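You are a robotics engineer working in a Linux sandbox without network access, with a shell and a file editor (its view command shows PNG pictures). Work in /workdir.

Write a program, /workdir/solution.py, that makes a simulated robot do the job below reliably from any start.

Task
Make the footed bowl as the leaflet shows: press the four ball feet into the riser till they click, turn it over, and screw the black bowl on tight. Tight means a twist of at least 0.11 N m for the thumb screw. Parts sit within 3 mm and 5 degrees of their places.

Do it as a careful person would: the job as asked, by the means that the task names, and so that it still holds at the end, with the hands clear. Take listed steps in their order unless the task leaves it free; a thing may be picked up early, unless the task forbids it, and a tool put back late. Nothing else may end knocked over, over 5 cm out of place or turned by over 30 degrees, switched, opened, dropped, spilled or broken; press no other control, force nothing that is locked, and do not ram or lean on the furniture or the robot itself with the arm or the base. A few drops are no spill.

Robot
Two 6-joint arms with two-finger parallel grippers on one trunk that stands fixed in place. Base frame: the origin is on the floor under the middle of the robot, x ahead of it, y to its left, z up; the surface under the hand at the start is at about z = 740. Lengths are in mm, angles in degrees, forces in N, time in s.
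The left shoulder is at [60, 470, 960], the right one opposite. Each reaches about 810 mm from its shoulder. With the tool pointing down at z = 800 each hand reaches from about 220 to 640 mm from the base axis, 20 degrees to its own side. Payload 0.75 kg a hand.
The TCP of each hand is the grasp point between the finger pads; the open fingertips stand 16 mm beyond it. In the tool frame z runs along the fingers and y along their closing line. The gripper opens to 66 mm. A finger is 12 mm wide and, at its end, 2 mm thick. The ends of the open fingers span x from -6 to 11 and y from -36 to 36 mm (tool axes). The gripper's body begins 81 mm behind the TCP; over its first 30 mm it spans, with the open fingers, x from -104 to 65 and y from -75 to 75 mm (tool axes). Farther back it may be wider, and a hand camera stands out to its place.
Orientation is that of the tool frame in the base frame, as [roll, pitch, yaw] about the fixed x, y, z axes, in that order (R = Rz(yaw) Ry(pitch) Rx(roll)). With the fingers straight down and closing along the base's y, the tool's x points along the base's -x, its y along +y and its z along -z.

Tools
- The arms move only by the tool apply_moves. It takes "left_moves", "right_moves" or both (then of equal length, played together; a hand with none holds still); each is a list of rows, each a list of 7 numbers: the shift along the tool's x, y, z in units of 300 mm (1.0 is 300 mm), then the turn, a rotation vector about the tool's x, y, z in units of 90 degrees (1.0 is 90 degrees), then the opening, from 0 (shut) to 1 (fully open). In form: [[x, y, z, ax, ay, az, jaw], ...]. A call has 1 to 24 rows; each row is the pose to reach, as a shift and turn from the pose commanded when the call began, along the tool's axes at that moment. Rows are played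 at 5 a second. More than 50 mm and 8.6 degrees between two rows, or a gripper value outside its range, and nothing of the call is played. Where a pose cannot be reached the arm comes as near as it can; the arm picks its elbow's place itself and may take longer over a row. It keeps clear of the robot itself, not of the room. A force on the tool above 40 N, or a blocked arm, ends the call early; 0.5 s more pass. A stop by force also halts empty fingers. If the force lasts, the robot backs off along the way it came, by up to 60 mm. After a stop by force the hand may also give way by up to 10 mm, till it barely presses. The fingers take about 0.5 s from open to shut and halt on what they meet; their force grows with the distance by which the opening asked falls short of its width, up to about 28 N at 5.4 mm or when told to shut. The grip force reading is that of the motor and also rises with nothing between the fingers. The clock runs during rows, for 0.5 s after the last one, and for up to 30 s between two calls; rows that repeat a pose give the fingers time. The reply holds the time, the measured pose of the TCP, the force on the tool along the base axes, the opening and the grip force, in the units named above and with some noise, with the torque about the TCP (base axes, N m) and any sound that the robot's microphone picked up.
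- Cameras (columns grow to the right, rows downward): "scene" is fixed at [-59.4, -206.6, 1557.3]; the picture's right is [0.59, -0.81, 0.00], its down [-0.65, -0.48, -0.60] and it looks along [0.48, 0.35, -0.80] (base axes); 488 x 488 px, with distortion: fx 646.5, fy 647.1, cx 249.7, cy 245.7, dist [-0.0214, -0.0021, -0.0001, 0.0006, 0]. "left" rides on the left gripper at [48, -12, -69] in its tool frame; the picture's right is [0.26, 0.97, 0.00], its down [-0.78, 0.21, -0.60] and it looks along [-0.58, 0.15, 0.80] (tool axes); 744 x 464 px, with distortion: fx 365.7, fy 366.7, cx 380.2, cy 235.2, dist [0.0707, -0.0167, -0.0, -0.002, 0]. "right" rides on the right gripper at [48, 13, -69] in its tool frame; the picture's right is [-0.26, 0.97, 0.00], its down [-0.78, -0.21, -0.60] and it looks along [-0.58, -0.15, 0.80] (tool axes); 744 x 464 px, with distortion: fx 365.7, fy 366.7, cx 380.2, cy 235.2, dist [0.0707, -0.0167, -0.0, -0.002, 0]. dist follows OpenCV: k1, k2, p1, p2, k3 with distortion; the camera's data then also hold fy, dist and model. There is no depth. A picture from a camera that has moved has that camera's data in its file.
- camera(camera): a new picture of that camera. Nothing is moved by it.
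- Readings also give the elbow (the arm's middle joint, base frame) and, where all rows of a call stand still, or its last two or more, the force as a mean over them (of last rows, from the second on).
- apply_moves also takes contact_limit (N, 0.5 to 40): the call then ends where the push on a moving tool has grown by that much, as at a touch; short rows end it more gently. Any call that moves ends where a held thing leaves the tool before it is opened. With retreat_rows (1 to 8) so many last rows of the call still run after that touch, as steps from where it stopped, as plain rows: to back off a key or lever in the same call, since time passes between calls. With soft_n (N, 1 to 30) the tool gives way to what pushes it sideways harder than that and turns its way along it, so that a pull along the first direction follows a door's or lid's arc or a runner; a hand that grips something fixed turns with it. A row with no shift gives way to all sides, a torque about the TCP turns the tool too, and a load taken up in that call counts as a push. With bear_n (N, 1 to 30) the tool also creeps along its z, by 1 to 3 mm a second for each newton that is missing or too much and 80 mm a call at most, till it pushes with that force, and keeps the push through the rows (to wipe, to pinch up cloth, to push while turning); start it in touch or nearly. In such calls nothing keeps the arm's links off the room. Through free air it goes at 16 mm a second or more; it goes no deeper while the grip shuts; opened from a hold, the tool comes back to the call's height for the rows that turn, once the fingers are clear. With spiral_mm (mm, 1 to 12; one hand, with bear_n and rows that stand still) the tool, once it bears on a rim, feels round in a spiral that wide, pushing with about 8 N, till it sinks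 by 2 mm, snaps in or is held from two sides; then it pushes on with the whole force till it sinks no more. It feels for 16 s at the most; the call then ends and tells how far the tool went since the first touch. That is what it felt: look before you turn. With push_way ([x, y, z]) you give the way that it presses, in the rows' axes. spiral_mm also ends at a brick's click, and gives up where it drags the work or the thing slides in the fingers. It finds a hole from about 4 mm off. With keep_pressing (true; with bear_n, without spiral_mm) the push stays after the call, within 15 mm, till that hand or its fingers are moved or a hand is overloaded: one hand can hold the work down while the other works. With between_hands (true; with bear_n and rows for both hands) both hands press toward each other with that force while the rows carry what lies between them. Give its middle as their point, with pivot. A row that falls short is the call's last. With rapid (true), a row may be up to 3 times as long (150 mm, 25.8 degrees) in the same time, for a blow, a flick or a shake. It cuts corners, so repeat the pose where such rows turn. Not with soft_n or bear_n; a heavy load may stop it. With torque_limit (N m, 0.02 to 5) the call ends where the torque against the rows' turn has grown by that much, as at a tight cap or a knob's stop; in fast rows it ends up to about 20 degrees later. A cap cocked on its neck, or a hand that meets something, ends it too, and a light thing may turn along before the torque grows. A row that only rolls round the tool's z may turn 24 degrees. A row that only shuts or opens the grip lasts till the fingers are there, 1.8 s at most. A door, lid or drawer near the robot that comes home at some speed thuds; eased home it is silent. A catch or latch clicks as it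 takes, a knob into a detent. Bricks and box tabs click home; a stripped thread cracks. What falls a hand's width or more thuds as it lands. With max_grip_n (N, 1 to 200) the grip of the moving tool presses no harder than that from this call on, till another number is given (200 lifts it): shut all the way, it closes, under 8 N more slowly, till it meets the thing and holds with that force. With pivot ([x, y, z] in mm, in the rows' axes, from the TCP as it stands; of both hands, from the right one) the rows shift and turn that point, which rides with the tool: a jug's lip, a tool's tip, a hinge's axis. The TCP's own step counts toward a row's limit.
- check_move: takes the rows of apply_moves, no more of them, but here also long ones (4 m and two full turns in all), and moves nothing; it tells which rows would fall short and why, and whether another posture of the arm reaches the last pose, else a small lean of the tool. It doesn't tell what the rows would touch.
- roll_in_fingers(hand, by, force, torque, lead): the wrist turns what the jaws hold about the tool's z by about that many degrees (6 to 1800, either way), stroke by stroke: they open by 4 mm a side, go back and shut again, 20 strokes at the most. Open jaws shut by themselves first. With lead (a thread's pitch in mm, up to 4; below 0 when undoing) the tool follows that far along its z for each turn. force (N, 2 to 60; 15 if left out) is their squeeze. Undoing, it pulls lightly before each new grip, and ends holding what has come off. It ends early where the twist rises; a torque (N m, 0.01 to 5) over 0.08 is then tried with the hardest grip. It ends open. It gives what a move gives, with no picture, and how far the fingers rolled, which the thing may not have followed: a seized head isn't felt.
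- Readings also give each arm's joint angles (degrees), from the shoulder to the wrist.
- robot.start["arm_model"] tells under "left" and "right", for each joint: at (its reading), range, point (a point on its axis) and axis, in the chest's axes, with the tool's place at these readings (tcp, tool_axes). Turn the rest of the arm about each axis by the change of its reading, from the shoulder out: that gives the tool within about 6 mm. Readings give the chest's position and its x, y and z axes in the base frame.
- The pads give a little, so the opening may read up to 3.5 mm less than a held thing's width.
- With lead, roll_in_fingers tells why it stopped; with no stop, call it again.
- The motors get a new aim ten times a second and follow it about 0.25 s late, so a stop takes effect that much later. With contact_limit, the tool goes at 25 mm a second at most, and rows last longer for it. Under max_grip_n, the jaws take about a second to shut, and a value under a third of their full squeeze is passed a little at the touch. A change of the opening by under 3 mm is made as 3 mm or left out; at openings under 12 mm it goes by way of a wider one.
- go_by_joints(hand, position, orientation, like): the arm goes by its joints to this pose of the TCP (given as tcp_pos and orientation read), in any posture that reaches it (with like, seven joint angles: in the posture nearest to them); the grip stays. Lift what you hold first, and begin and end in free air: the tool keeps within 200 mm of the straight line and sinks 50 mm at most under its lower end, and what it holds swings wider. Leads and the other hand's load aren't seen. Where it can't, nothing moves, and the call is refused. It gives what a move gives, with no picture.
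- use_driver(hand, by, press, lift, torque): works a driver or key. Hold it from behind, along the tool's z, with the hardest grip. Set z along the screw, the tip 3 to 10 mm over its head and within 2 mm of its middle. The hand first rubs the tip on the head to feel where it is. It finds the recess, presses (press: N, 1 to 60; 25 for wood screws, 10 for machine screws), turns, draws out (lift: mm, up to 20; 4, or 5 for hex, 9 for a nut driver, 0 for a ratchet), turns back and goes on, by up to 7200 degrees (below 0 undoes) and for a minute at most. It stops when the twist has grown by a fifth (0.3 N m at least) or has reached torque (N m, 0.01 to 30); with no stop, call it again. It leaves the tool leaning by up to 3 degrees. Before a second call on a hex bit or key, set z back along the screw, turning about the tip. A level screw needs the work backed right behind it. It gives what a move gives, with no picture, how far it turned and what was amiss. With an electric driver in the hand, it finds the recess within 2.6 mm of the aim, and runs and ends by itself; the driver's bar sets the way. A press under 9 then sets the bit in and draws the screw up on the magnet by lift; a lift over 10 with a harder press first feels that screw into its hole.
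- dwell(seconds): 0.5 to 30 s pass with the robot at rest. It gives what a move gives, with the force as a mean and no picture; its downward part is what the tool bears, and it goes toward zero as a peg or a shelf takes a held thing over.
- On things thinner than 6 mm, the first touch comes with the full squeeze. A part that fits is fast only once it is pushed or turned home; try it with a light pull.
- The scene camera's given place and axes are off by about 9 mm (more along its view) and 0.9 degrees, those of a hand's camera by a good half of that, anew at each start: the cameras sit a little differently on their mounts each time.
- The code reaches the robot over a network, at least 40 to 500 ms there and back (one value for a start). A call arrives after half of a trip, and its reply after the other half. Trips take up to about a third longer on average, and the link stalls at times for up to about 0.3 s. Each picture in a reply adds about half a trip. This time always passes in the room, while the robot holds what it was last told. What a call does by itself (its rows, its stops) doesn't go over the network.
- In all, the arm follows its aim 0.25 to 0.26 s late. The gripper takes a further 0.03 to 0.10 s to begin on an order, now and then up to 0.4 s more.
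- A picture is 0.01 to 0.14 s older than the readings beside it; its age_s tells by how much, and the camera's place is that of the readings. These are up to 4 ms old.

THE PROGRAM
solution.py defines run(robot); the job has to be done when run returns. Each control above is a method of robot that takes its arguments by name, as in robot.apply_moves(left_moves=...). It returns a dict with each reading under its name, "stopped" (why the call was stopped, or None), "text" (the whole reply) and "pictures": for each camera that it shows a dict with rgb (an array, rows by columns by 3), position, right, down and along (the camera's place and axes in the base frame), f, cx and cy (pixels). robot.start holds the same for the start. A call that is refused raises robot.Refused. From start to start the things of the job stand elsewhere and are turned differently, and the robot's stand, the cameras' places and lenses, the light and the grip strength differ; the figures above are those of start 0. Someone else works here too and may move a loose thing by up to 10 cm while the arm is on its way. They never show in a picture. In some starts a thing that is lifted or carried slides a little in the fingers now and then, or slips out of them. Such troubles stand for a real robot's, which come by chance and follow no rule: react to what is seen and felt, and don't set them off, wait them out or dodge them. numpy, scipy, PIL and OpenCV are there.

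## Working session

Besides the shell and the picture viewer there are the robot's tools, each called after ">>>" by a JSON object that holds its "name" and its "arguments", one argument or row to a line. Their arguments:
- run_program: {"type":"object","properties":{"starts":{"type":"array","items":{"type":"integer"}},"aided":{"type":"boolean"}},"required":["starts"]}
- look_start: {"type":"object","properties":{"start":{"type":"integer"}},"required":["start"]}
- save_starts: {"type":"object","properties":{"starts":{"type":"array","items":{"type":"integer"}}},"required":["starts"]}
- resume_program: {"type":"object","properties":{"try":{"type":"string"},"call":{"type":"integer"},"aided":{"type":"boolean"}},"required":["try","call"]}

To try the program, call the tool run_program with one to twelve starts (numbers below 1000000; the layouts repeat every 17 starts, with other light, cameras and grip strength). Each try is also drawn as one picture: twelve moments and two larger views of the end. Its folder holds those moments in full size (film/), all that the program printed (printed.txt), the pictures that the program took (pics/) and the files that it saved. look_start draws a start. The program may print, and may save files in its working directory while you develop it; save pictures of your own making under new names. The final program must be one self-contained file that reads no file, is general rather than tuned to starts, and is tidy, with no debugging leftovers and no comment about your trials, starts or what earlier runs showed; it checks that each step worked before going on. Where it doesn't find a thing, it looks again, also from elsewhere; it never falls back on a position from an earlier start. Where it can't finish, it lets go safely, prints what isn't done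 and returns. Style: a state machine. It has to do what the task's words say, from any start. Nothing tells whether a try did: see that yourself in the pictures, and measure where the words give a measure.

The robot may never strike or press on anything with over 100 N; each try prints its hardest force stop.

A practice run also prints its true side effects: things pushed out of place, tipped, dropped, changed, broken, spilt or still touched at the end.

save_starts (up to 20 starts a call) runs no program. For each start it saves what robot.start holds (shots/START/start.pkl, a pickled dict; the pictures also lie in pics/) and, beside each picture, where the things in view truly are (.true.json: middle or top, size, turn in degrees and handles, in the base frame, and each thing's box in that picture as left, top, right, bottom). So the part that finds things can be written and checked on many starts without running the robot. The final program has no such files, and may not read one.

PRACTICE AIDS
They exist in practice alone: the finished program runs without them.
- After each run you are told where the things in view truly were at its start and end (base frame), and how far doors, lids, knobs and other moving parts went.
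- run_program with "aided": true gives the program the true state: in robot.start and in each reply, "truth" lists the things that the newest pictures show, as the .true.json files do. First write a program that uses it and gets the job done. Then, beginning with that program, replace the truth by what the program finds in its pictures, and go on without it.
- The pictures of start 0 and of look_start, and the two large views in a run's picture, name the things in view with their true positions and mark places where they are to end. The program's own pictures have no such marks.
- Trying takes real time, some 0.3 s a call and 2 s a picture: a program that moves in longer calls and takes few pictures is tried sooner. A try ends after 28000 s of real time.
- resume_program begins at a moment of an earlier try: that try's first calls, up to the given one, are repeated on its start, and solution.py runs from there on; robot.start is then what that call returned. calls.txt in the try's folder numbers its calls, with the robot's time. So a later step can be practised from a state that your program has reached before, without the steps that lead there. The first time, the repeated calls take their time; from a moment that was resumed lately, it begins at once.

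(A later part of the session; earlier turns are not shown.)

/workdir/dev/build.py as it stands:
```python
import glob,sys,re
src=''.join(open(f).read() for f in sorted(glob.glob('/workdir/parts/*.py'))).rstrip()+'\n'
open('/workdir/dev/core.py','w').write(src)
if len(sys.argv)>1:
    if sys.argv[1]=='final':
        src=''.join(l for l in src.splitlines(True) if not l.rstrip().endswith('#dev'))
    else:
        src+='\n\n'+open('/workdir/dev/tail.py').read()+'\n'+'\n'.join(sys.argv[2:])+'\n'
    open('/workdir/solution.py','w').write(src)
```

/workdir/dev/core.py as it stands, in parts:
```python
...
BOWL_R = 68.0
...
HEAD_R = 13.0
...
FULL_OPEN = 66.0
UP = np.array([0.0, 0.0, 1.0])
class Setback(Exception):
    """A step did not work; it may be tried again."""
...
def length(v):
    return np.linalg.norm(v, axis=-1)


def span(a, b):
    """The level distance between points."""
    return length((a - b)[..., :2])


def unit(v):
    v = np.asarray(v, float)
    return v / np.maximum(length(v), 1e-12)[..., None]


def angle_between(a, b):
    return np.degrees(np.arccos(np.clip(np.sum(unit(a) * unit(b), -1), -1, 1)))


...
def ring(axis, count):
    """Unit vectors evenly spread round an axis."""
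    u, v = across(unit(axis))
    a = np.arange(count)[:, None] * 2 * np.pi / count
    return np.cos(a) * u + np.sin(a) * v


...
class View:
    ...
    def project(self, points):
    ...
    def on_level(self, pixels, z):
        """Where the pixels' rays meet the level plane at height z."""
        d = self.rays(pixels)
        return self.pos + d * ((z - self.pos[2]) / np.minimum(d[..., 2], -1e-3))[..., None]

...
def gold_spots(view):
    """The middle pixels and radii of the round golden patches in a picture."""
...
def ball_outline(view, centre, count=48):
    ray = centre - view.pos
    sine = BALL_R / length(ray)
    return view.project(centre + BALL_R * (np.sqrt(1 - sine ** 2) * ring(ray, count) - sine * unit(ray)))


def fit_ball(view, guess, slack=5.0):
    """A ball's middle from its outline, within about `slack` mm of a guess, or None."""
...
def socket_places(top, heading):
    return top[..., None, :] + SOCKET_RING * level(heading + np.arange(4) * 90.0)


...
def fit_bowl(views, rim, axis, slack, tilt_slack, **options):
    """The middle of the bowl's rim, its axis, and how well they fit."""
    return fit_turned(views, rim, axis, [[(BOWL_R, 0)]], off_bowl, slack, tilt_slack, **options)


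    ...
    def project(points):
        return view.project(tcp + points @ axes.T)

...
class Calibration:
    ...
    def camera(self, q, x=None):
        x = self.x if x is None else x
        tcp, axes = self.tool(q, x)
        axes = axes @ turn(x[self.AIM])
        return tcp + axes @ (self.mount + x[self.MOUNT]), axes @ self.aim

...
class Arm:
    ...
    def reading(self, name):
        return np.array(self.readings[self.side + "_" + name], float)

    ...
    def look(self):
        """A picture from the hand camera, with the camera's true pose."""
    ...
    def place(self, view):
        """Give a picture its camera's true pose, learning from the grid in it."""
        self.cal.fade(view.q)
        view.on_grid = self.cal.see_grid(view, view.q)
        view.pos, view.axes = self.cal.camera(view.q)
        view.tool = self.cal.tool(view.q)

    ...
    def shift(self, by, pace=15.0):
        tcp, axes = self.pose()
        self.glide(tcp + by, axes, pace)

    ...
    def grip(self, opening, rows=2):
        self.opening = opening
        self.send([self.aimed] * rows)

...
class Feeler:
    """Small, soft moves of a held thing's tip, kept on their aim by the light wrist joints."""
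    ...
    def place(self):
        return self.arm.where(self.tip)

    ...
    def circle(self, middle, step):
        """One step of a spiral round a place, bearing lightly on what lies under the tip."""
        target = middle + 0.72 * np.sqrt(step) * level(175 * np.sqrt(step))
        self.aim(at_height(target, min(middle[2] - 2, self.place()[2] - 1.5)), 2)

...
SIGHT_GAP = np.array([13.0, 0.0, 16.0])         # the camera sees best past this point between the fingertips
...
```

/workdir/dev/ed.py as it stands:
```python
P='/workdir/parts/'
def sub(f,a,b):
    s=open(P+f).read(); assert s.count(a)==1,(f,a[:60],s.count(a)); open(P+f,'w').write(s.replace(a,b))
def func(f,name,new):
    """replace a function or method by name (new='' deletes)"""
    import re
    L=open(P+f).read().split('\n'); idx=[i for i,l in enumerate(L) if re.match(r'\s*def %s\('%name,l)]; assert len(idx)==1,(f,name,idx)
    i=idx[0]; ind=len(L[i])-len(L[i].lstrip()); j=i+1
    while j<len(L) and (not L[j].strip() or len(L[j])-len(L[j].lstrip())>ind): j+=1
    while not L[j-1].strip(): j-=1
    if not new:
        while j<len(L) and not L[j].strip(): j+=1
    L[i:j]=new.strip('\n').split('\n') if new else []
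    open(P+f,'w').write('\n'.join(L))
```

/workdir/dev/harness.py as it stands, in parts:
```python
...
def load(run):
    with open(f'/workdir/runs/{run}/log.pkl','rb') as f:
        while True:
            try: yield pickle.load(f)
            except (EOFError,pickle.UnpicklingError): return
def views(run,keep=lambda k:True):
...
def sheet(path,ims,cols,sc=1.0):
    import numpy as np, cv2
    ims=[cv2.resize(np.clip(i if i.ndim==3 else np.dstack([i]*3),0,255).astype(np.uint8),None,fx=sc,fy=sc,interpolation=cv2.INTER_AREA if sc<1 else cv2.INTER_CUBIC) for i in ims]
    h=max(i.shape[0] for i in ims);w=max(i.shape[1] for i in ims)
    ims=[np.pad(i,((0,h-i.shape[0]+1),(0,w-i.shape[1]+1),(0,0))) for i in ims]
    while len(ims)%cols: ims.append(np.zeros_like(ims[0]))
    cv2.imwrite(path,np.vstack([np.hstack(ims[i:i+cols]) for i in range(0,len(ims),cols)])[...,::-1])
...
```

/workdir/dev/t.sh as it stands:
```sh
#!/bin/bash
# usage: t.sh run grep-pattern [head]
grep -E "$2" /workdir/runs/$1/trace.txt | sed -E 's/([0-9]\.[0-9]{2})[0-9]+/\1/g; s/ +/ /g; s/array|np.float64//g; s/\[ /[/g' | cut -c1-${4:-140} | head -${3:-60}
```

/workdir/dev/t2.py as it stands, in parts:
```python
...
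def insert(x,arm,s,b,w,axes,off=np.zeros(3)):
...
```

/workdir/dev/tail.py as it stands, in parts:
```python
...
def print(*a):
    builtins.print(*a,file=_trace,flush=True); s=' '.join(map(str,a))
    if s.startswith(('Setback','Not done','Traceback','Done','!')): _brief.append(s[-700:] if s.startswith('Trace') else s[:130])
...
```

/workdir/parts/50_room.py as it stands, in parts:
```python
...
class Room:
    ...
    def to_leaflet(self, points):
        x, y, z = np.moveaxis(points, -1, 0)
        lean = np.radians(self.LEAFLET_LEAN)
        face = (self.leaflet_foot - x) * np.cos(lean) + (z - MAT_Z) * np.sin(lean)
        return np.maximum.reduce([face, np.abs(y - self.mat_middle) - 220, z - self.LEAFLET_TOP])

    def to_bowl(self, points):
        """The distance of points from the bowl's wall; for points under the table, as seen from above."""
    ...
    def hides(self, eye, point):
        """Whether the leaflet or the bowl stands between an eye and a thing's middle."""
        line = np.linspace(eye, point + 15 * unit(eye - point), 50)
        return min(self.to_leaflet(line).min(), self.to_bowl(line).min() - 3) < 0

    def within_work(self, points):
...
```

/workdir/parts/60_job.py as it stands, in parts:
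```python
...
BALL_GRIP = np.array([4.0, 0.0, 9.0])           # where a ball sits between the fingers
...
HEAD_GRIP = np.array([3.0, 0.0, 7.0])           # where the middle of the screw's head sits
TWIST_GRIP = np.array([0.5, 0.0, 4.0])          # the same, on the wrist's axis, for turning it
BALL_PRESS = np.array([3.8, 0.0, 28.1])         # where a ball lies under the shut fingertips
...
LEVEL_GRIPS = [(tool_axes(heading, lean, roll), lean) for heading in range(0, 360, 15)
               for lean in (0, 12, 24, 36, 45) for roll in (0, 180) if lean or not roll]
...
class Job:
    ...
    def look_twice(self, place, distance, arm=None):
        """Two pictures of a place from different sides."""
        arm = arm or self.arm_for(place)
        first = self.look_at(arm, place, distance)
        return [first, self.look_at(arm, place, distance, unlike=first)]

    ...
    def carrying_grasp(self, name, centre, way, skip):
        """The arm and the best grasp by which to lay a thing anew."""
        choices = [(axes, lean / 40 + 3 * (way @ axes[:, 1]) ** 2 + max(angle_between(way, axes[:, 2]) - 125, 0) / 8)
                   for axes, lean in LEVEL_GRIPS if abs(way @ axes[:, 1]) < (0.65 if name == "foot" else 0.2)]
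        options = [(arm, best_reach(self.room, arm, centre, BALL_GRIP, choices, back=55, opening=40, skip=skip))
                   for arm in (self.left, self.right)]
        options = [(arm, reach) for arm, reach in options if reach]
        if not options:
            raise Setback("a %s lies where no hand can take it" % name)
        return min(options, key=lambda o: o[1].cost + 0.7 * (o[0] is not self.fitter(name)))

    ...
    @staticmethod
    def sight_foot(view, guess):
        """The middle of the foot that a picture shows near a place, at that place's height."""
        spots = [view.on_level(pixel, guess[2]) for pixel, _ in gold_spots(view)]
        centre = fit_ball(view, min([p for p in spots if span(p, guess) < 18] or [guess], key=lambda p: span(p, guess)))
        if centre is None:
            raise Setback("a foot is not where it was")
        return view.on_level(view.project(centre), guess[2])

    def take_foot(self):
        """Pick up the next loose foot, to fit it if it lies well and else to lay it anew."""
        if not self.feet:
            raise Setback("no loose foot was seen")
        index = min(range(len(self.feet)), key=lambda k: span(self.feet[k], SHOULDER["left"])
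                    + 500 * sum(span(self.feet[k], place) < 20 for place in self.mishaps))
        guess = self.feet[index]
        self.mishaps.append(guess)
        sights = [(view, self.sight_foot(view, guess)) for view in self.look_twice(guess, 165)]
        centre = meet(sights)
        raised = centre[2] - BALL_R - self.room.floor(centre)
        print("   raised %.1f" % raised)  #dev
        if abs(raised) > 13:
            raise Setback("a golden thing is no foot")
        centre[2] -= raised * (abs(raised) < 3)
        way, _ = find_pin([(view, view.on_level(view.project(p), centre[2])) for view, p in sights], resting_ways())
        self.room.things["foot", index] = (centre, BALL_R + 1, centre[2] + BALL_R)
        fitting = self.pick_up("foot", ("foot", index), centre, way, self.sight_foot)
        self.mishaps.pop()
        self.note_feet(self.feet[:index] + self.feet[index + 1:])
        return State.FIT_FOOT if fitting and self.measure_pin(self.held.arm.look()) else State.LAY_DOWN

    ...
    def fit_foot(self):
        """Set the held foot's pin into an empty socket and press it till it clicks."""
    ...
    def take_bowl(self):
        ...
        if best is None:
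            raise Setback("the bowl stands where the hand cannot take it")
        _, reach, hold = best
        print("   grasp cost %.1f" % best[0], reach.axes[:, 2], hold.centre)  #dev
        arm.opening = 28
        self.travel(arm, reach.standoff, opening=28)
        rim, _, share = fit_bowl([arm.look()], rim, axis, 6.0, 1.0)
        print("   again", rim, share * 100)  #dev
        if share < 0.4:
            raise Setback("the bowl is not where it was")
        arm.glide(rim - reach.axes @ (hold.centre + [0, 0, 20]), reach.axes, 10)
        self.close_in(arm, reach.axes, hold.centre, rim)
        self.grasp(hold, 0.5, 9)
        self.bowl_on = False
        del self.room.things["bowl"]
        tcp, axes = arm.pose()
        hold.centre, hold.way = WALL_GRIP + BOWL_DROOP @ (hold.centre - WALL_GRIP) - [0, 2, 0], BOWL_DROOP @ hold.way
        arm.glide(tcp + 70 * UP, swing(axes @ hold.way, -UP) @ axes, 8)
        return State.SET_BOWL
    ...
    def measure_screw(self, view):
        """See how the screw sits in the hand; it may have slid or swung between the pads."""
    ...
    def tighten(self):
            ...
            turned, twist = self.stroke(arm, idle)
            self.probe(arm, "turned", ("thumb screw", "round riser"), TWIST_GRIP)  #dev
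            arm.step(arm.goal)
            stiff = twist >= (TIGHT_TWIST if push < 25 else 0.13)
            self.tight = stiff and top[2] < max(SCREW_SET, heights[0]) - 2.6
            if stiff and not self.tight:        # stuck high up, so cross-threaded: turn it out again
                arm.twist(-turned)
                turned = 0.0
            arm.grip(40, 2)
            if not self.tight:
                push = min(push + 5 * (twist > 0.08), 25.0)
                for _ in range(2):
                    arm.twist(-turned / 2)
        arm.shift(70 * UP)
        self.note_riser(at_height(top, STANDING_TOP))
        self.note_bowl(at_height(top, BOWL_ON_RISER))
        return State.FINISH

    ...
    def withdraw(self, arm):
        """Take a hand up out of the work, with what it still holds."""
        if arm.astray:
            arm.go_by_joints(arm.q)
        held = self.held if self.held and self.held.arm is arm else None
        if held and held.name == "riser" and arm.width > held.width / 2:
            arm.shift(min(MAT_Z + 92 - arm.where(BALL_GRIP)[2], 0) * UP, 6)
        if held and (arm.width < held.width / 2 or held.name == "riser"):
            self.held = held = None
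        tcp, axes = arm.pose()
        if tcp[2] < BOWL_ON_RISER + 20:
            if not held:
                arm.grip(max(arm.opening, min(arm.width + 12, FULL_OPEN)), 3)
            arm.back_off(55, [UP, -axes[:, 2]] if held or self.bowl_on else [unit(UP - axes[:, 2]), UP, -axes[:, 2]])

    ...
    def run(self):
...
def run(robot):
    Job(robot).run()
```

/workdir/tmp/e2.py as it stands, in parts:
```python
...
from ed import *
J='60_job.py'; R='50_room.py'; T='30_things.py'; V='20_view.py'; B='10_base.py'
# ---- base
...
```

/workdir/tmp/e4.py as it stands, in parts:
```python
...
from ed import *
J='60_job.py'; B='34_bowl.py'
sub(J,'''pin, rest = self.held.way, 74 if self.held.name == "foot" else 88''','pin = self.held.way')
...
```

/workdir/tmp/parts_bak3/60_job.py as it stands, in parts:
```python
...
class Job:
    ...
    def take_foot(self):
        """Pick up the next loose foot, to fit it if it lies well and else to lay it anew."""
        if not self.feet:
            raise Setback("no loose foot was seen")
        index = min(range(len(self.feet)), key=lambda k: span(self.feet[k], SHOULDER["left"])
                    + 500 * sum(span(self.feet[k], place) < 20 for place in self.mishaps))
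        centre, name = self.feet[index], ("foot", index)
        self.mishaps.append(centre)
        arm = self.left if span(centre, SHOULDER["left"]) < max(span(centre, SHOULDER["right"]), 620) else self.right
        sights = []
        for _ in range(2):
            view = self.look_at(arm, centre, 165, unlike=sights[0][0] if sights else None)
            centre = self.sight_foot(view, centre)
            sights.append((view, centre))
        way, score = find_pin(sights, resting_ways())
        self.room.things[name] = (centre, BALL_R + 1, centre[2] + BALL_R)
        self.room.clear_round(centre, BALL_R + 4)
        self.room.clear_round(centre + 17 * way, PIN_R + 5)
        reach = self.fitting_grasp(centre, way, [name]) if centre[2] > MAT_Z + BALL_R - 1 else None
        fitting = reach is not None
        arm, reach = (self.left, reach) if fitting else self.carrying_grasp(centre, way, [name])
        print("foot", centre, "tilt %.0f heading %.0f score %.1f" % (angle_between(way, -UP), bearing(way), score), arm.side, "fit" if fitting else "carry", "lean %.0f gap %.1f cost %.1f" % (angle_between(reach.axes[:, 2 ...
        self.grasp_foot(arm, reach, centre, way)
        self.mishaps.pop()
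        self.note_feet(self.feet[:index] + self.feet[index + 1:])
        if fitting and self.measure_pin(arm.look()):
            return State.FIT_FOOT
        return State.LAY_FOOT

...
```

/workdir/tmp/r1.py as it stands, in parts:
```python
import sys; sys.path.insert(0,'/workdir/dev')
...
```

View /workdir/tmp/a.png

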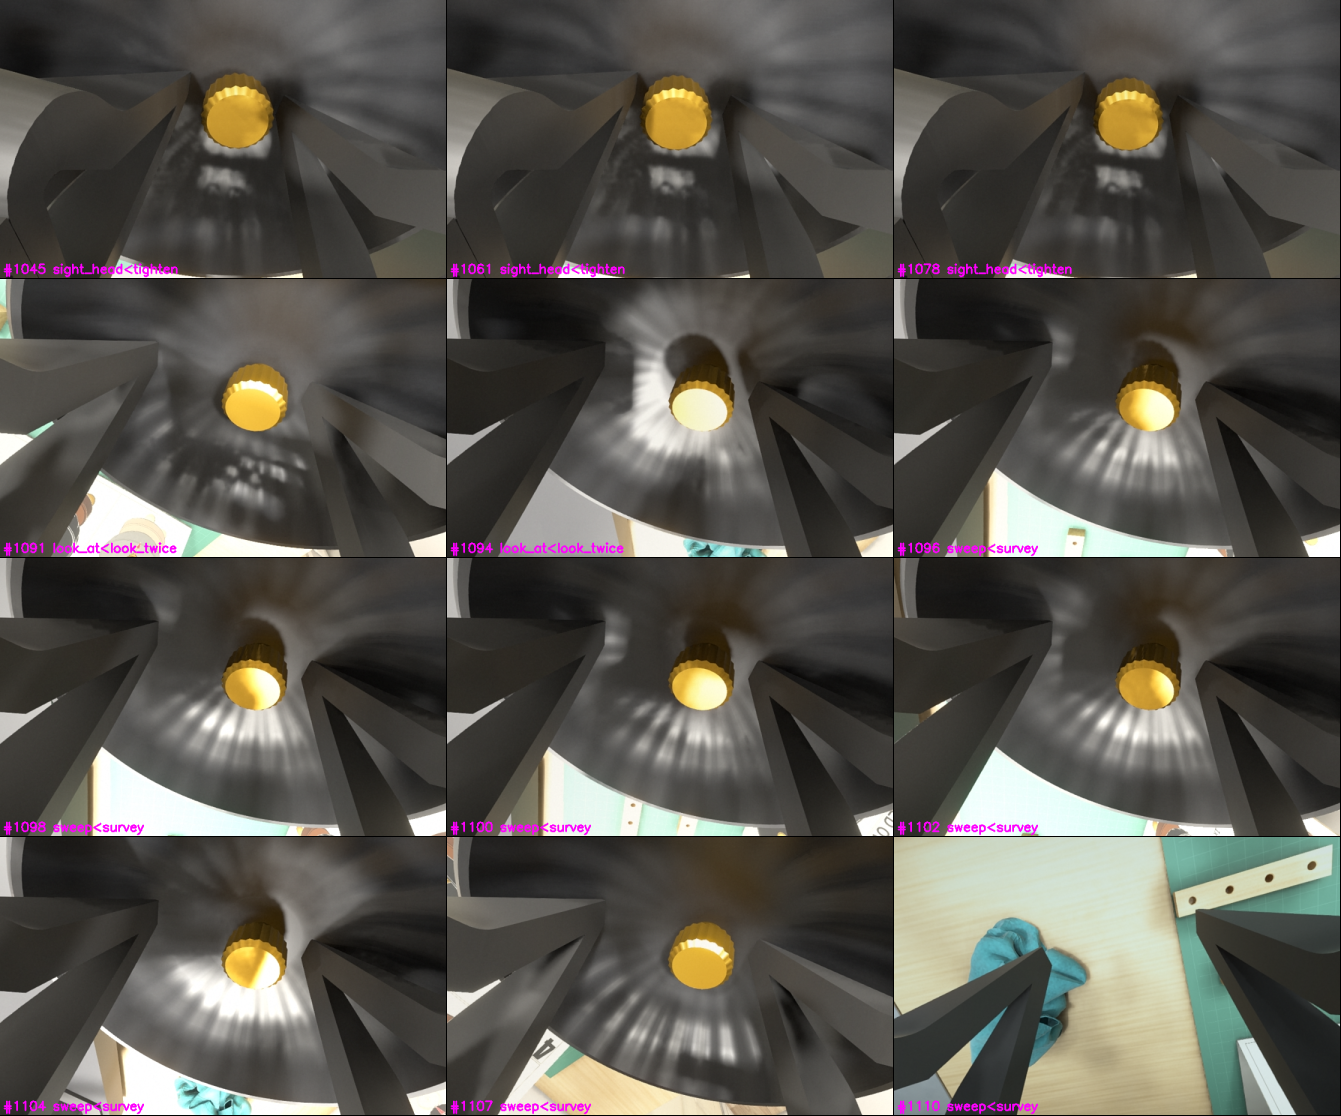

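```bash
cd /workdir; python3 tmp/r1.py 034_start16 left 1076 1096 x | sed "s/'left joints allow[^]]*\]'//; s/c-q.*\] p \[/p [/; s/  */ /g" | cut -c1-200; python3 - <<'E'
import sys; sys.path.insert(0,'/workdir/dev')
from harness import *
n=0
for name,k,r in list(load('034_start16'))[1:]:
    if name.startswith('note'): continue
    n+=1
    if n>1080 and 'heard' in r.get('text',''): print(n,[l for l in r['text'].splitlines() if 'heard' in l],r['left_tcp_pos'])
E
```

```text
1076 7 1801.4 q [62.1 33.3 91.3 -2.8 55.9 -0.7] p [282.7 67.3 808.2] dp [ 3.1 -7.3 15.5] F [ 0.1 0.8 -0.9] w 40.3 ["left joints allow a turn about the tool's z of: [170.0, -170.0]"]
1077 7 1803.5 q [ 62. 33.3 91.2 -2.6 55.9 133.9] p [282.6 66.6 808.5] dp [ 3.2 -6.6 15.2] F [ 1.1 -1.5 -1.2] w 40.3 ["left joints allow a turn about the tool's z of: [310.0, -40.0]"]
1079 4 1805.3 q [ 61.6 33.1 91.4 -2.7 55.6 134.7] p [285.7 68.4 808.9] dp [ 2.3 -3.6 15. ] F [ 1.2 -4.4 -2.9] w 40.3 ["left joints allow a turn about the tool's z of: [310.0, -40.0]"]
1080 2 1806.5 q [ 62.2 33. 91.8 -2.7 55.3 135.3] p [281.4 67. 808.8] dp [-0.9 -5.6 14.3] F [ 2.4 -4.6 -1.3] w 40.0 ["left joints allow a turn about the tool's z of: [310.0, -40.0]"]
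1081 2 1807.6 q [ 61.8 32.9 91.8 -2.8 55.2 135.2] p [284.1 68.4 808.6] dp [ 1. -0.9 3.2] F [ 0.1 -1.9 1.1] w 40.3 ["left joints allow a turn about the tool's z of: [310.0, -40.0]"]
1082 3 1809.0 q [ 61.8 32.9 92. -2.7 55. 134.9] p [284.1 68.5 808.4] dp [ 1. -1. 3.4] F [ 0.8 -0.9 6.9] w 24.1 ["left joints allow a turn about the tool's z of: [310.0, -40.0]"]
1083 2 1810.1 q [ 61.8 32.9 92. -2.7 55. 134.9] p [284. 68.6 808.4] dp [-1.5 3.3 -2.9] F [ 1.1 -1.8 8.4] w 24.1 ["left joints allow a turn about the tool's z of: [310.0, -40.0]"]
1084 2 1811.2 q [ 61.8 32.8 92.1 -2.7 54.8 134.9] p [284.1 68.6 808.3] dp [ -5.6 10.5 -15.2] F [ 0.7 -3.1 20.9] w 24.1 ["left joints allow a turn about the tool's z of: [310.0, -40.0]"]
1085 4 1812.7 q [61.6 33. 92.1 -2.6 55.2 90.5] p [284.3 70.8 807.1] dp [ -5.8 8.3 -14. ] F [-0.1 -1. 18.6] w 24.4 ["left joints allow a turn about the tool's z of: [260.0, -80.0]"]
1086 2 1813.8 q [61.3 33.1 92.3 -2.6 54.8 75.8] p [286.4 71.9 805.7] dp [ -7.9 7.2 -12.6] F [ 1.4 -1.2 17.1] w 24.4 ["left joints allow a turn about the tool's z of: [250.0, -100.0]"]
1087 2 1814.9 q [61.3 33.1 92.3 -2.6 54.8 75.1] p [286.4 71.8 805.7] dp [-1.2 -4.5 6.2] F [0.7 0.4 2.7] w 24.4 ["left joints allow a turn about the tool's z of: [250.0, -100.0]"]
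1088 2 1816.2 q [61.3 33.1 92.2 -2.7 55.1 74.7] p [286.1 72.3 805.8] dp [-0.9 -5. 6.1] F [-2.2 1.1 1.4] w 38.9 ["left joints allow a turn about the tool's z of: [250.0, -100.0]"]
1089 8 1818.4 q [61.1 26.8 88.3 -2.9 65.9 74. ] p [288.5 74.4 874.4] dp [ 4.3 -6.2 21.3] F [ 1. -0.9 -3.7] w 39.4 ["left joints allow a turn about the tool's z of: [250.0, -100.0]"]
1090 8 1820.8 q [57.5 25.2 73.4 9.2 82.5 90.5] p [288.5 52.5 963.6] dp [ 1. -3.2 24.5] F [-0.3 0.8 -4.2] w 65.5 ["left joints allow a turn about the tool's z of: [260.0, -80.0]"]
1092 24 1826.7 q [ 60.6 14.8 89.1 -2.6 76.3 -39.4] p [276.2 104.2 962.9] dp [-2.7 -1.5 15.2] F [ 2.1 -4.4 -1.7] w 65.5 ["left joints allow a turn about the tool's z of: [130.0, -210.0]"]
1093 2 1827.8 q [ 60.6 14.8 89.1 -2.6 76.4 -40. ] p [275.9 104.5 963. ] dp [-2.4 -1.6 15.1] F [ 2.8 -3.7 -2.4] w 65.5 ["left joints allow a turn about the tool's z of: [130.0, -210.0]"]
1095 9 1831.2 q [ 38.5 4.2 99.8 -11.8 85.7 -49.8] p [351.3 290.5 989.2] dp [-0.9 2.7 10.3] F [ 3. -2.8 -2.5] w 65.5 ["left joints allow a turn about the tool's z of: [120.0, -220.0]"]
1151 ['heard: thud'] [406.2, 344.1, 992.0]
```

```bash
cd /workdir; python3 - <<'E'
import sys; sys.path.insert(0,'/workdir/dev')
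from ed import sub, func
J='60_job.py'
sub(J,'TWIST_GRIP = np.array([0.5, 0.0, 4.0])','TWIST_GRIP = np.array([0.5, 0.0, 5.5])')
sub(J,'''            arm.grip(40, 2)
            if not self.tight:
                push = min(push + 5 * (twist > 0.08), 25.0)
''','''            arm.grip(31, 2)                     # wider, the fingertips would jam in the bowl's floor
            arm.shift(7 * UP, 6)
            if not self.tight:
                arm.opening, push = 40, min(push + 5 * (twist > 0.08), 25.0)
''')
sub(J,'''            if not held:
                arm.grip(max(arm.opening, min(arm.width + 12, FULL_OPEN)), 3)
''','''            if not held and arm.opening == 0:
                arm.grip(min(arm.width + 10, FULL_OPEN), 3)
''')
from harness import *
import cv2,numpy as np
ims=[]
def add(run,ns):
    for v in views(run,lambda k:any(a<=k['n']<=b for a,b in ns)):
        im=np.ascontiguousarray(v.raw); cv2.putText(im,'%s #%d %s %d'%(run[-2:],v.info['n'],v.tag,v.on_grid),(5,455),0,.7,(255,0,255),2); ims.append(im)
add('034_start24',[(663,668),(723,728)]); add('034_start21',[(334,346),(372,385)]); add('034_start16',[(393,399),(710,716)])
print(len(ims))
sheet('/workdir/tmp/a.png',ims[:16],4,0.5)
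E
grep -E "^-- (RECOVER)" runs/034_start21/trace.txt runs/034_start16/trace.txt | sed 's/.*RECOVER//' | tr '\n' ' '
```

```text
17
 #149 t324  #276 t580  #308 t648  #345 t728  #381 t815  #414 t888  #451 t968  #483 t1043  #60 t132  #252 t432  #400 t676  #583 t965  #716 t1204  #1094 t1828  #1116 t1865  #1138 t1911  #1163 t1965 
```

View /workdir/tmp/a.png

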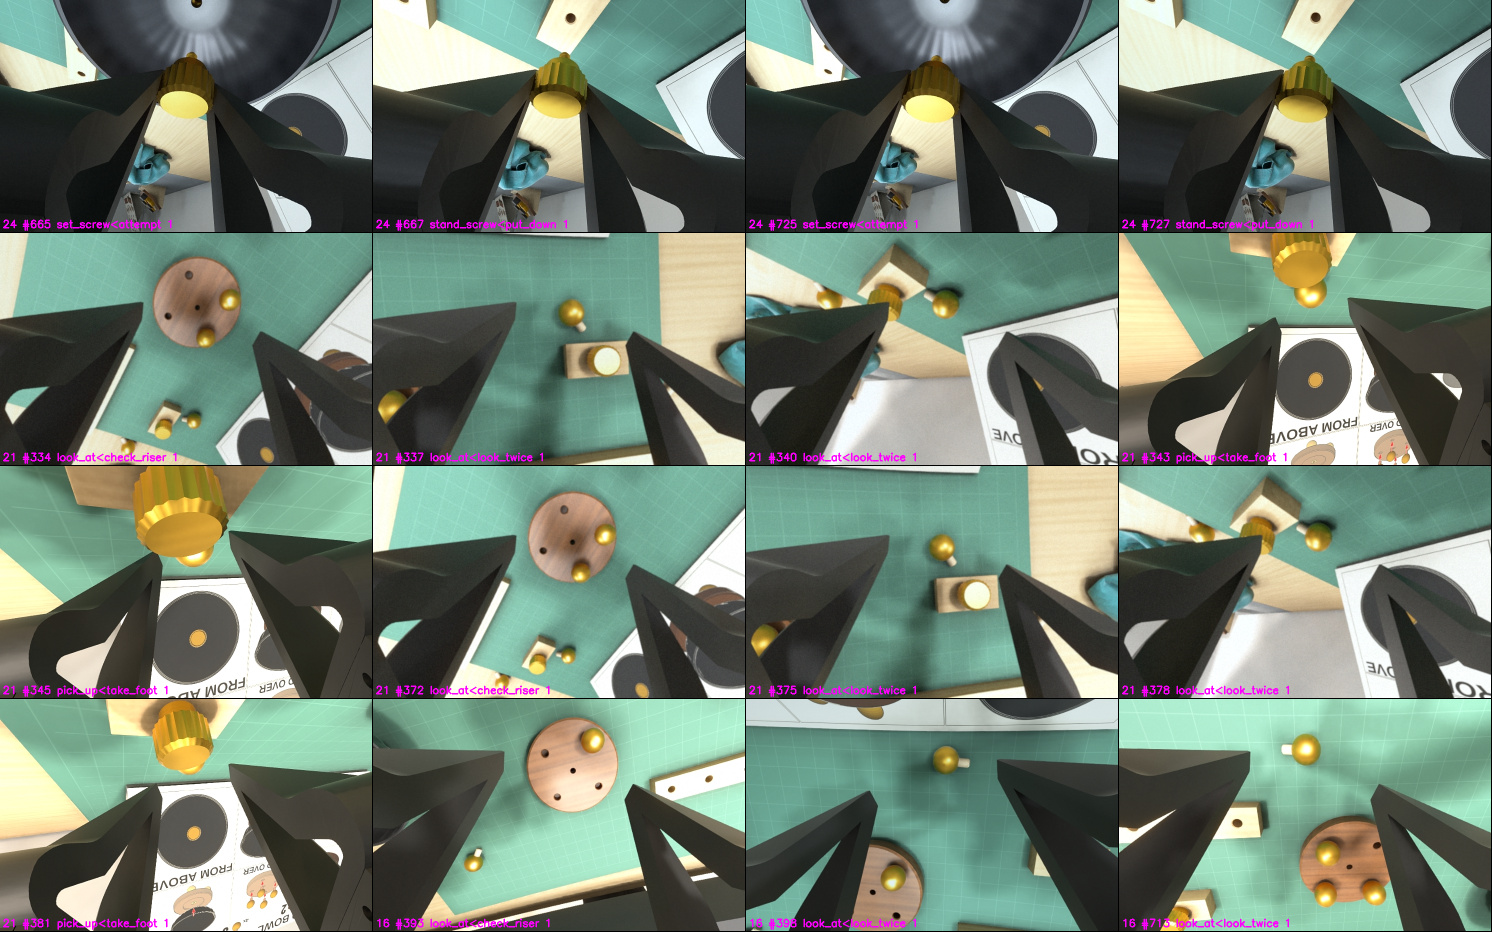

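```bash
cd /workdir; python3 dev/build.py; cat > tmp/r8.py <<'E'
import sys; sys.path.insert(0,'/workdir/dev')
from harness import *
import numpy as np, core, cv2
from core import *
np.set_printoptions(precision=1,suppress=True,linewidth=220)
ims=[]
def aim(v,z):
    tcp,ax=v.tool; d=unit(tcp+ax@SIGHT_GAP-v.pos); return v.pos+165*d
for v in views('034_start16',lambda k:k['n'] in (396,400,399,713,716,57,60,580,583) and 'twice' in k['tag']):
    g=aim(v,761.1); sp=[v.on_level(p,761.1) for p,_ in gold_spots(v)]; s=min(sp,key=lambda p:span(p,g)) if sp else g
    print(v.info['n'],g,s,fit_ball(v,s),v.on_grid)
    im=np.ascontiguousarray(v.raw); im[v.fingers]//=2
    for q in ball_outline(v,s): cv2.circle(im,tuple(q.round().astype(int)),1,(255,0,0),-1)
    cv2.putText(im,'#%d'%v.info['n'],(5,455),0,.7,(255,0,255),2); ims.append(im)
v=views('034_start24',lambda k:k['n']==665)[0]
rim,ax,sh=fit_bowl([v],np.array([365.,104,835.7]),UP,np.array([8,8,.5]),.3); print(rim,sh)
im=np.ascontiguousarray(v.raw); im[v.fingers]=im[v.fingers]//2+np.array([0,0,80],np.uint8)
for q in v.project(rim+BOWL_R*ring(UP,100)): cv2.circle(im,tuple(q.round().astype(int)),1,(255,0,0),-1)
ims.append(im)
sheet('tmp/a.png',ims,3,.65)
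E
python3 tmp/r8.py; dev/t.sh 034_start24 '^bowl|rim' 20; grep -B3 -E "^Setback" runs/034_start16/trace.txt | sed -E 's/([0-9]\.[0-9]{2})[0-9]+/\1/g; s/ +/ /g' | cut -c1-100 | sed -n '1,4p;16,20p'
```

```text
400 [523.8  -5.4 773.8] [531.2 -14.5 761.1] [531.1 -15.3 759.7] True
713 [273.4  21.4 762.7] [265.4   9.3 761.1] [265.3   9.1 765.3] True
716 [285.5  22.7 761.8] [265.5   9.4 761.1] [266.5  10.2 764.4] True
[365.9 104.2 835. ] 0.45454545454545453
bowl [370. 370. 799.] 0.83
bowl [355. 365. 799.] 0.82
bowl [362.2 368.4 798.4] [-0.1 -0. 57.3] 99.29
bowl [367.9 101.2 836.3] [0.2 -0. 57.3] 95.13
bowl [365. 95. 837.1] 0.84
bowl [367.9 101.2 836.2] [-0. -0.1 57.3] 99.31
 rim [366. 104.1 835. ] 31.81
bowl [365. 95. 837.1] 0.85
bowl [367.9 101.2 836.3] [0.1 -0.3 57.3] 97.10
 rim [365. 104.5 836.4] 30.0
bowl [365. 95. 837.1] 0.87
bowl [367.9 101.2 836.3] [0.1 -0.2 57.3] 97.82
bowl [365. 95. 837.1] 0.83
bowl [367.8 101.2 836.2] [-0.1 -0.2 57.3] 98.64
 rim [365.7 104.9 834.8] 47.61
bowl [368.2 111. 836.3] [0.5 -0.4 57.3] 96.42
 raised 0.9
foot [290.5 235.6 761.1] tilt 84 heading -38 left carry lean 0 gap 15.3 cost 0.1
 held at [4.5 0.4 7.6] 22.6
Setback in take_foot: stopped in row 7 (left hand): the held thing left the tool; the commanded pose
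 raised 0.9
foot [299.5 231.7 761.1] tilt 67 heading -38 left carry lean 0 gap 15.3 cost 0.1
 held at [4.3 0.4 9.1] 22.9
Setback in take_foot: stopped in row 6 (left hand): the held thing left the tool; the commanded pose
--
```

View /workdir/tmp/a.png

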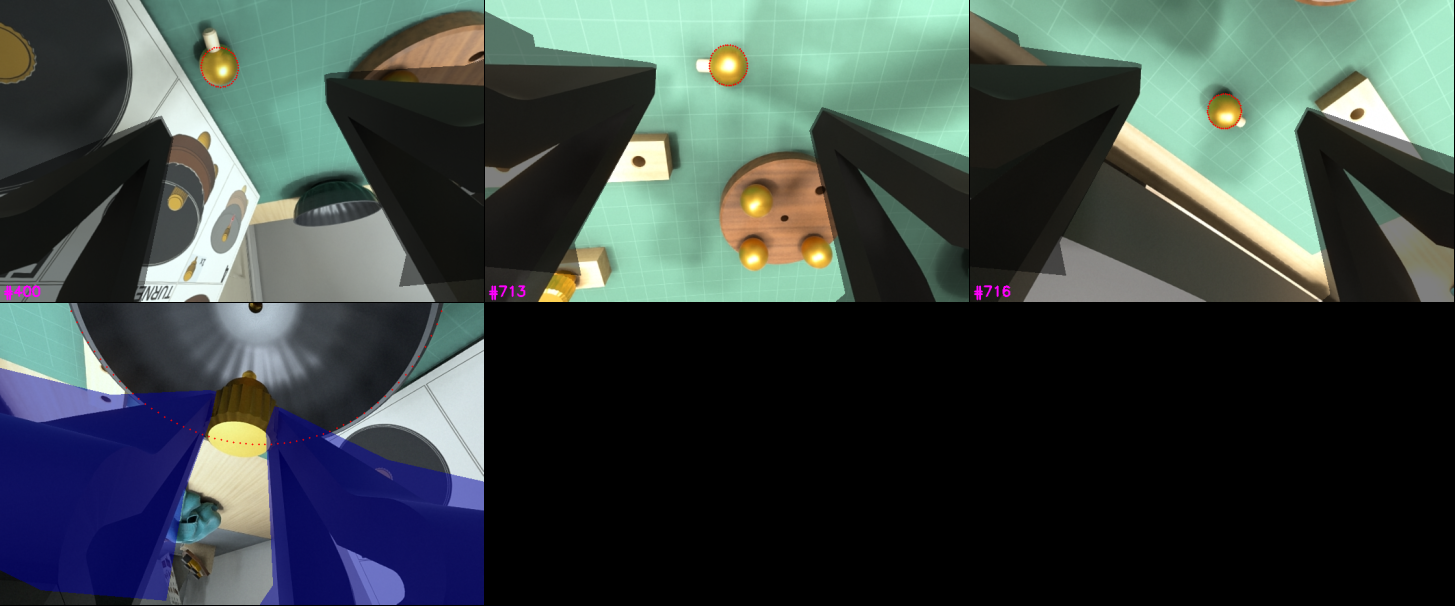

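```bash
cd /workdir; python3 - <<'E'
import sys; sys.path.insert(0,'/workdir/dev')
from ed import sub, func
J='60_job.py'
sub(J,'def sight_foot(view, guess):','def sight_foot(view, guess, slack=18.0):')
sub(J,'''        centre = fit_ball(view, min([p for p in spots if span(p, guess) < 18] or [guess], key=lambda p: span(p, guess)))
''','''        spots = [p for p in spots if span(p, guess) < slack] or [guess]
        centre = fit_ball(view, min(spots, key=lambda p: span(p, guess)))
''')
sub(J,'''        sights = [(view, self.sight_foot(view, guess)) for view in self.look_twice(guess, 165)]
''','''        sights = []
        for view in self.look_twice(guess, 165):
            guess = self.sight_foot(view, guess, 35.0)
            sights.append((view, guess))
''')
sub(J,'''        if share < 0.4:
            raise Setback("the bowl is not where it was")
        self.measure_screw(view)''','''        if share < (0.2 if span(rim, self.riser) < 6 else 0.4):
            raise Setback("the bowl is not where it was")
        self.measure_screw(view)''')
sub('50_room.py','''        """Whether the leaflet or the bowl stands between an eye and a thing's middle."""
        line = np.linspace(eye, point + 15 * unit(eye - point), 50)
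        return min(self.to_leaflet(line).min(), self.to_bowl(line).min() - 3) < 0
''','''        """Whether the leaflet, the bowl or the screw stands between an eye and a thing's middle."""
        line = np.linspace(eye, point + 15 * unit(eye - point), 50)
        screw = self.things.get("screw", [point])[0]
        if span(screw, point) > 25 and length(line - screw).min() < HEAD_R + 6:
            return True
        return min(self.to_leaflet(line).min(), self.to_bowl(line).min() - 3) < 0
''')
sub(J,'''        choices = [(axes, lean / 40 + 3 * (way @ axes[:, 1]) ** 2 + max(angle_between(way, axes[:, 2]) - 125, 0) / 8)
                   for axes, lean in LEVEL_GRIPS if abs(way @ axes[:, 1]) < (0.65 if name == "foot" else 0.2)]
''','''        eye = self.left.cal.mount * [1, 0, 1] - BALL_GRIP - [0, 0, 35]
        choices = [(axes, lean / 40 + 3 * (way @ axes[:, 1]) ** 2 + max(angle_between(way, axes[:, 2]) - 125, 0) / 8
                    + 4 * self.room.hides(centre + axes @ eye, centre))
                   for axes, lean in LEVEL_GRIPS if abs(way @ axes[:, 1]) < (0.65 if name == "foot" else 0.2)]
''')
E
for f in runs/034_*/trace.txt; do echo -n "${f:14:2}: "; awk '/^-- /{s=$2} s=="FIT_FOOT"&&/not in/{n++} s=="FIT_FOOT"&&/in after/{printf "%d ",n;n=0} /did not find/{printf "X ";n=0} /^-- /{if(n)printf "(%d) ",n; n=0}' $f; echo; done; grep -E "not in|in after|in hand|socket|hole|^-- FIT" runs/034_start16/trace.txt | sed -E 's/([0-9]\.[0-9]{2})[0-9]+/\1/g; s/ +/ /g; s/\[ /[/g' | sed -n 1,34p | cut -c1-90
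```

```text
15: 0 0 0 
16: X 2 5 0 2 
18: 1 0 0 7 
19: 0 
21: 0 0 
24: 0 0 X 3 0 
25: 0 X 0 0 X 7 
27: 0 0 0 0 
31: 0 0 2 5 0 
39: 0 0 0 0 
 in hand [3.7 0.3 8.8] [4.8 -0.1 6.3] alpha 35.7 side -0.4 score 2.0
-- FIT_FOOT #128 t277
 socket [416.3 25.8 767. ] gap 35.4 cost 0.4
 hole [416.2 25.8 767. ]
 in hand [4. 0.4 9. ] [5.5 -0.2 5.7] alpha 34.8 side -0.4 score 1.3
 not in [1.9 0. 0.1]
 hole [416.6 25.6 767. ]
 in hand [4. 0.4 9. ] [5.5 -0.2 5.7] alpha 35.3 side -0.5 score 1.3
 not in [2.7 -0.4 -1. ]
 hole [416.1 26.3 767. ]
 in hand [4. 0.4 9. ] [5.6 -0.1 5.5] alpha 35.7 side -0.4 score 1.3
 not in [3.6 1.2 0.3]
 hole [416.2 25.9 767. ]
 in hand [4. 0.4 9. ] [5.6 -0.2 5.6] alpha 36.1 side -0.3 score 1.3
 not in [2.1 -0.8 -1.3]
 hole [415.7 27. 767. ]
 in hand [4. 0.4 9. ] [5.6 -0.2 5.7] alpha 36.3 side -0.5 score 1.4
 not in [3.5 0.4 -0.6]
 hole [415.6 27.2 767. ]
 in hand [4. 0.4 9. ] [5.5 -0.1 5.7] alpha 36.3 side -0.5 score 1.4
 not in [3.7 1.7 0.1]
 hole [415.1 27.2 767. ]
 in hand [4. 0.4 9. ] [5.5 -0.2 5.7] alpha 36.3 side -0.5 score 1.3
 not in [4.4 2. 0.1]
 hole [415. 27.1 767. ]
 in hand [4. 0.4 9. ] [5.6 -0.2 5.7] alpha 36.3 side -0.5 score 1.4
 not in [2.5 0.4 -0.6]
Setback in fit_foot: the foot did not find its hole
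 in hand [4.2 0.3 8.6] [5.3 -0.1 6.2] alpha 39.3 side -0.3 score 2.0
-- FIT_FOOT #301 t531
 socket [415.9 28.2 767. ] gap 34.6 cost 0.5
 hole [415.9 28.2 767. ]
 in hand [4.2 0.3 8.7] [5.4 -0.1 6.1] alpha 38.3 side -0.3 score 1.7
 not in [1.3 -0.8 0.6]
```

```bash
cd /workdir; grep -rn "tilt" dev/*.py tmp/*.py | grep -i "yaw" | head -8 | cut -c1-220; python3 - <<'E'
import sys; sys.path.insert(0,'/workdir/dev')
from harness import *
for name,k,r in load('032_start33'):
    if name=='start': print([t for t in r['truth']][:4]); break
E
for s in 16 18 24 25 31; do echo -n "$s: "; awk '/^-- FIT_FOOT/{if(c)printf "%s:%d ",c,n; c=$3;n=0} /not in/{n++} END{printf "%s:%d\n",c,n}' runs/034_start$s/trace.txt; done
```

```text
dev/tail.py:22:    print('   .',tag,'#%d'%job.robot.n,p+R@(BALL_GRIP if point is None else point),'F',arm.reading('wrist_force'),'w',arm.width,[(t['centre'],t['tilt'],t['yaw']) for t in job.robot.truth if t['name'] in na
tmp/mont.py:12:    for k in sorted(th): print('    ',k,th[k].get('yaw'),th[k].get('tilt'),th[k].get('size'))
[{'name': 'round riser', 'centre': [295.0, 49.0, 781.0], 'size': [110.0, 110.0, 18.0], 'yaw': 32.0, 'tilt': 180, 'foot_top_z': [772.0, 790.0]}, {'name': 'black bowl', 'centre': [294.0, 50.0, 812.0], 'size': [136.0, 136.0, 50.0], 'yaw': 108.0, 'tilt': 0, 'foot_top_z': [787.0, 837.0]}, {'name': 'ball foot', 'centre': [258.0, 57.0, 766.0], 'size': [25.0, 25.0, 34.0], 'yaw': -54.0, 'tilt': 180, 'foot_top_z': [749.0, 783.0]}, {'name': 'ball foot', 'centre': [303.0, 86.0, 766.0], 'size': [25.0, 25.0, 34.0], 'yaw': -158.0, 'tilt': 180, 'foot_top_z': [749.0, 783.0]}]
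16: #128:8 #301:2 #469:5 #627:0 #782:2
18: #65:1 #149:0 #252:0 #309:0 #357:7
24: #61:0 #117:0 #177:8 #393:3 #530:0
25: #61:0 #128:8 #303:0 #374:0 #446:0 #488:8 #659:7
31: #85:0 #128:0 #213:2 #354:5 #481:0
```

```bash
cd /workdir; cat > tmp/exp_fit.py <<'E'
def EXPERIMENT(job):
    def pr(f,tag,mouth):
        arm=f.arm; v=arm.look(); T=job.robot.truth; r=[t for t in T if t['name']=='round riser'][0]
        ft=min([t for t in T if t['name']=='ball foot'],key=lambda t:length(np.array(t['centre'])-f.place()-17*UP))
        so=socket_places(np.array(r['centre'])+9*UP,r['yaw']+45); s=so[span(so,mouth).argmin()]
        _brief.append('%s bel %s true %s tilt %s yaw %s | sock err %s F %s'%(tag,f.place()-mouth,np.array(ft['centre'])-s-16.9*UP,ft['tilt'],ft['yaw'],mouth-s,arm.reading('wrist_force')))
        print(_brief[-1], job.heading, r['yaw'])
    cnt=[0]
    def feel_in(self,mouth,depth):
        cnt[0]+=1
        if cnt[0]==1: print('cam',self.arm.cal.camera(self.arm.q)[0]-mouth,'q',self.arm.q)
        for height in (6, 4, 2.5, 2, 0.5, -1):
            self.aim(mouth + height * UP)
            if height in (2.5,-1): pr(self,'h%.0f'%height,mouth)
        for step in range(5):
            self.circle(mouth, step); pr(self,'c%d'%step,mouth)
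        if cnt[0]==2: raise Halt
        return False
    Feeler.feel_in=feel_in
    job.fit_foot()
E
python3 dev/build.py dev 'RESUME="034_start16/128_FIT_FOOT"' "$(cat tmp/exp_fit.py)"; ls runs/034_start16/128* runs/034_start24/177* runs/034_start25/128* runs/034_start18/357*; head -3 runs/034_start16/calls.txt; ls runs/034_start16 | grep -v state
```

```text
runs/034_start16/128_FIT_FOOT.state
runs/034_start18/357_FIT_FOOT.state
runs/034_start24/177_FIT_FOOT.state
runs/034_start25/128_FIT_FOOT.state
1 3.5 s apply_moves
2 5.4 s apply_moves
3 5.6 s camera
calls.txt
film
film.png
log.pkl
pics
printed.txt
solution.py
trace.txt
```

>>> {"name": "resume_program", "arguments": {
  "try": "034_start16",
  "call": 128,
  "aided": true
}}

```text
start 16: the program ran to its end; ended at 331 s after 48 calls; force stops 0; side effects: ball foot is still touched; picture: runs/035_start16/film.png
truly, at the start (base frame, mm): round riser middle [394.0, 35.0, 758.0], turned -88.0 degrees; black bowl middle [440.0, 272.0, 774.0], turned 105.0 degrees; ball foot middle [293.0, 212.0, 760.0], turned 21.0 degrees; ball foot middle [255.0, -324.0, 751.0], turned -21.0 degrees; ball foot middle [537.0, -35.0, 760.0], turned -32.0 degrees; ball foot middle [410.0, -126.0, 760.0], turned -72.0 degrees; thumb screw middle [450.0, -153.0, 770.0], turned -88.0 degrees; bowl project board middle [484.0, 38.0, 752.0], turned -88.0 degrees; bowl leaflet middle [657.0, 43.0, 882.0], turned -88.0 degrees
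truly, at the end (base frame, mm): round riser middle [394.0, 35.0, 758.0], turned -88.0 degrees; black bowl middle [440.0, 272.0, 774.0], turned 105.0 degrees; ball foot middle [301.0, 209.0, 759.0], turned 0.0 degrees; ball foot middle [537.0, -35.0, 760.0], turned -32.0 degrees; ball foot middle [421.0, 11.0, 784.0], turned 136.0 degrees; thumb screw middle [450.0, -153.0, 770.0], turned -88.0 degrees; bowl project board middle [484.0, 38.0, 752.0], turned -88.0 degrees; bowl leaflet middle [657.0, 43.0, 882.0], turned -88.0 degrees; teal t-shirt middle [428.0, -488.0, 772.0], its own corners (two of the hem, then the upper outer ends) [[403.0, -516.0, 741.0], [414.0, -457.0, 741.0], [398.0, -398.0, 741.0], [473.0, -533.0, 741.0]], the middle of its top edge [443.0, -465.0, 801.0], 19% lying open
REFUSED go_by_joints it found no way there; nothing moved
h-1 bel [ 0.1 -1.4 -0.1] true [-1.8  0.9  0.1] tilt 2 yaw 136.0 | sock err [-5.7 17.6  0. ] F [-0.7 -0.2  1.4]
c0 bel [ 0.7 -0.2 -0.1] true [-2.8  0.9  0.1] tilt 3 yaw 136.0 | sock err [-5.7 16.6  0. ] F [-0.1  0.2  5.4]
c1 bel [-0.3  0.5 -0. ] true [-2.8  0.9  0.1] tilt 3 yaw 137.0 | sock err [-5.7 16.6  0. ] F [ 2.2 -2.7  0.4]
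c2 bel [-2.4 -1.8  0. ] true [-5.8 -1.1  0.1] tilt 3 yaw 136.0 | sock err [-5.7 16.6  0. ] F [-1.4  4.3  2.7]
c3 bel [-0.8 -2.  -0. ] true [-3.8 -1.1  0.1] tilt 2 yaw 135.0 | sock err [-5.7 16.6  0. ] F [-3.9  2.8  4.2]
c4 bel [2.8 1.3 0.3] true [-0.8  1.9  0.1] tilt 3 yaw 136.0 | sock err [-5.7 16.6  0. ] F [ 1.8 -1.4 -0.5]
```

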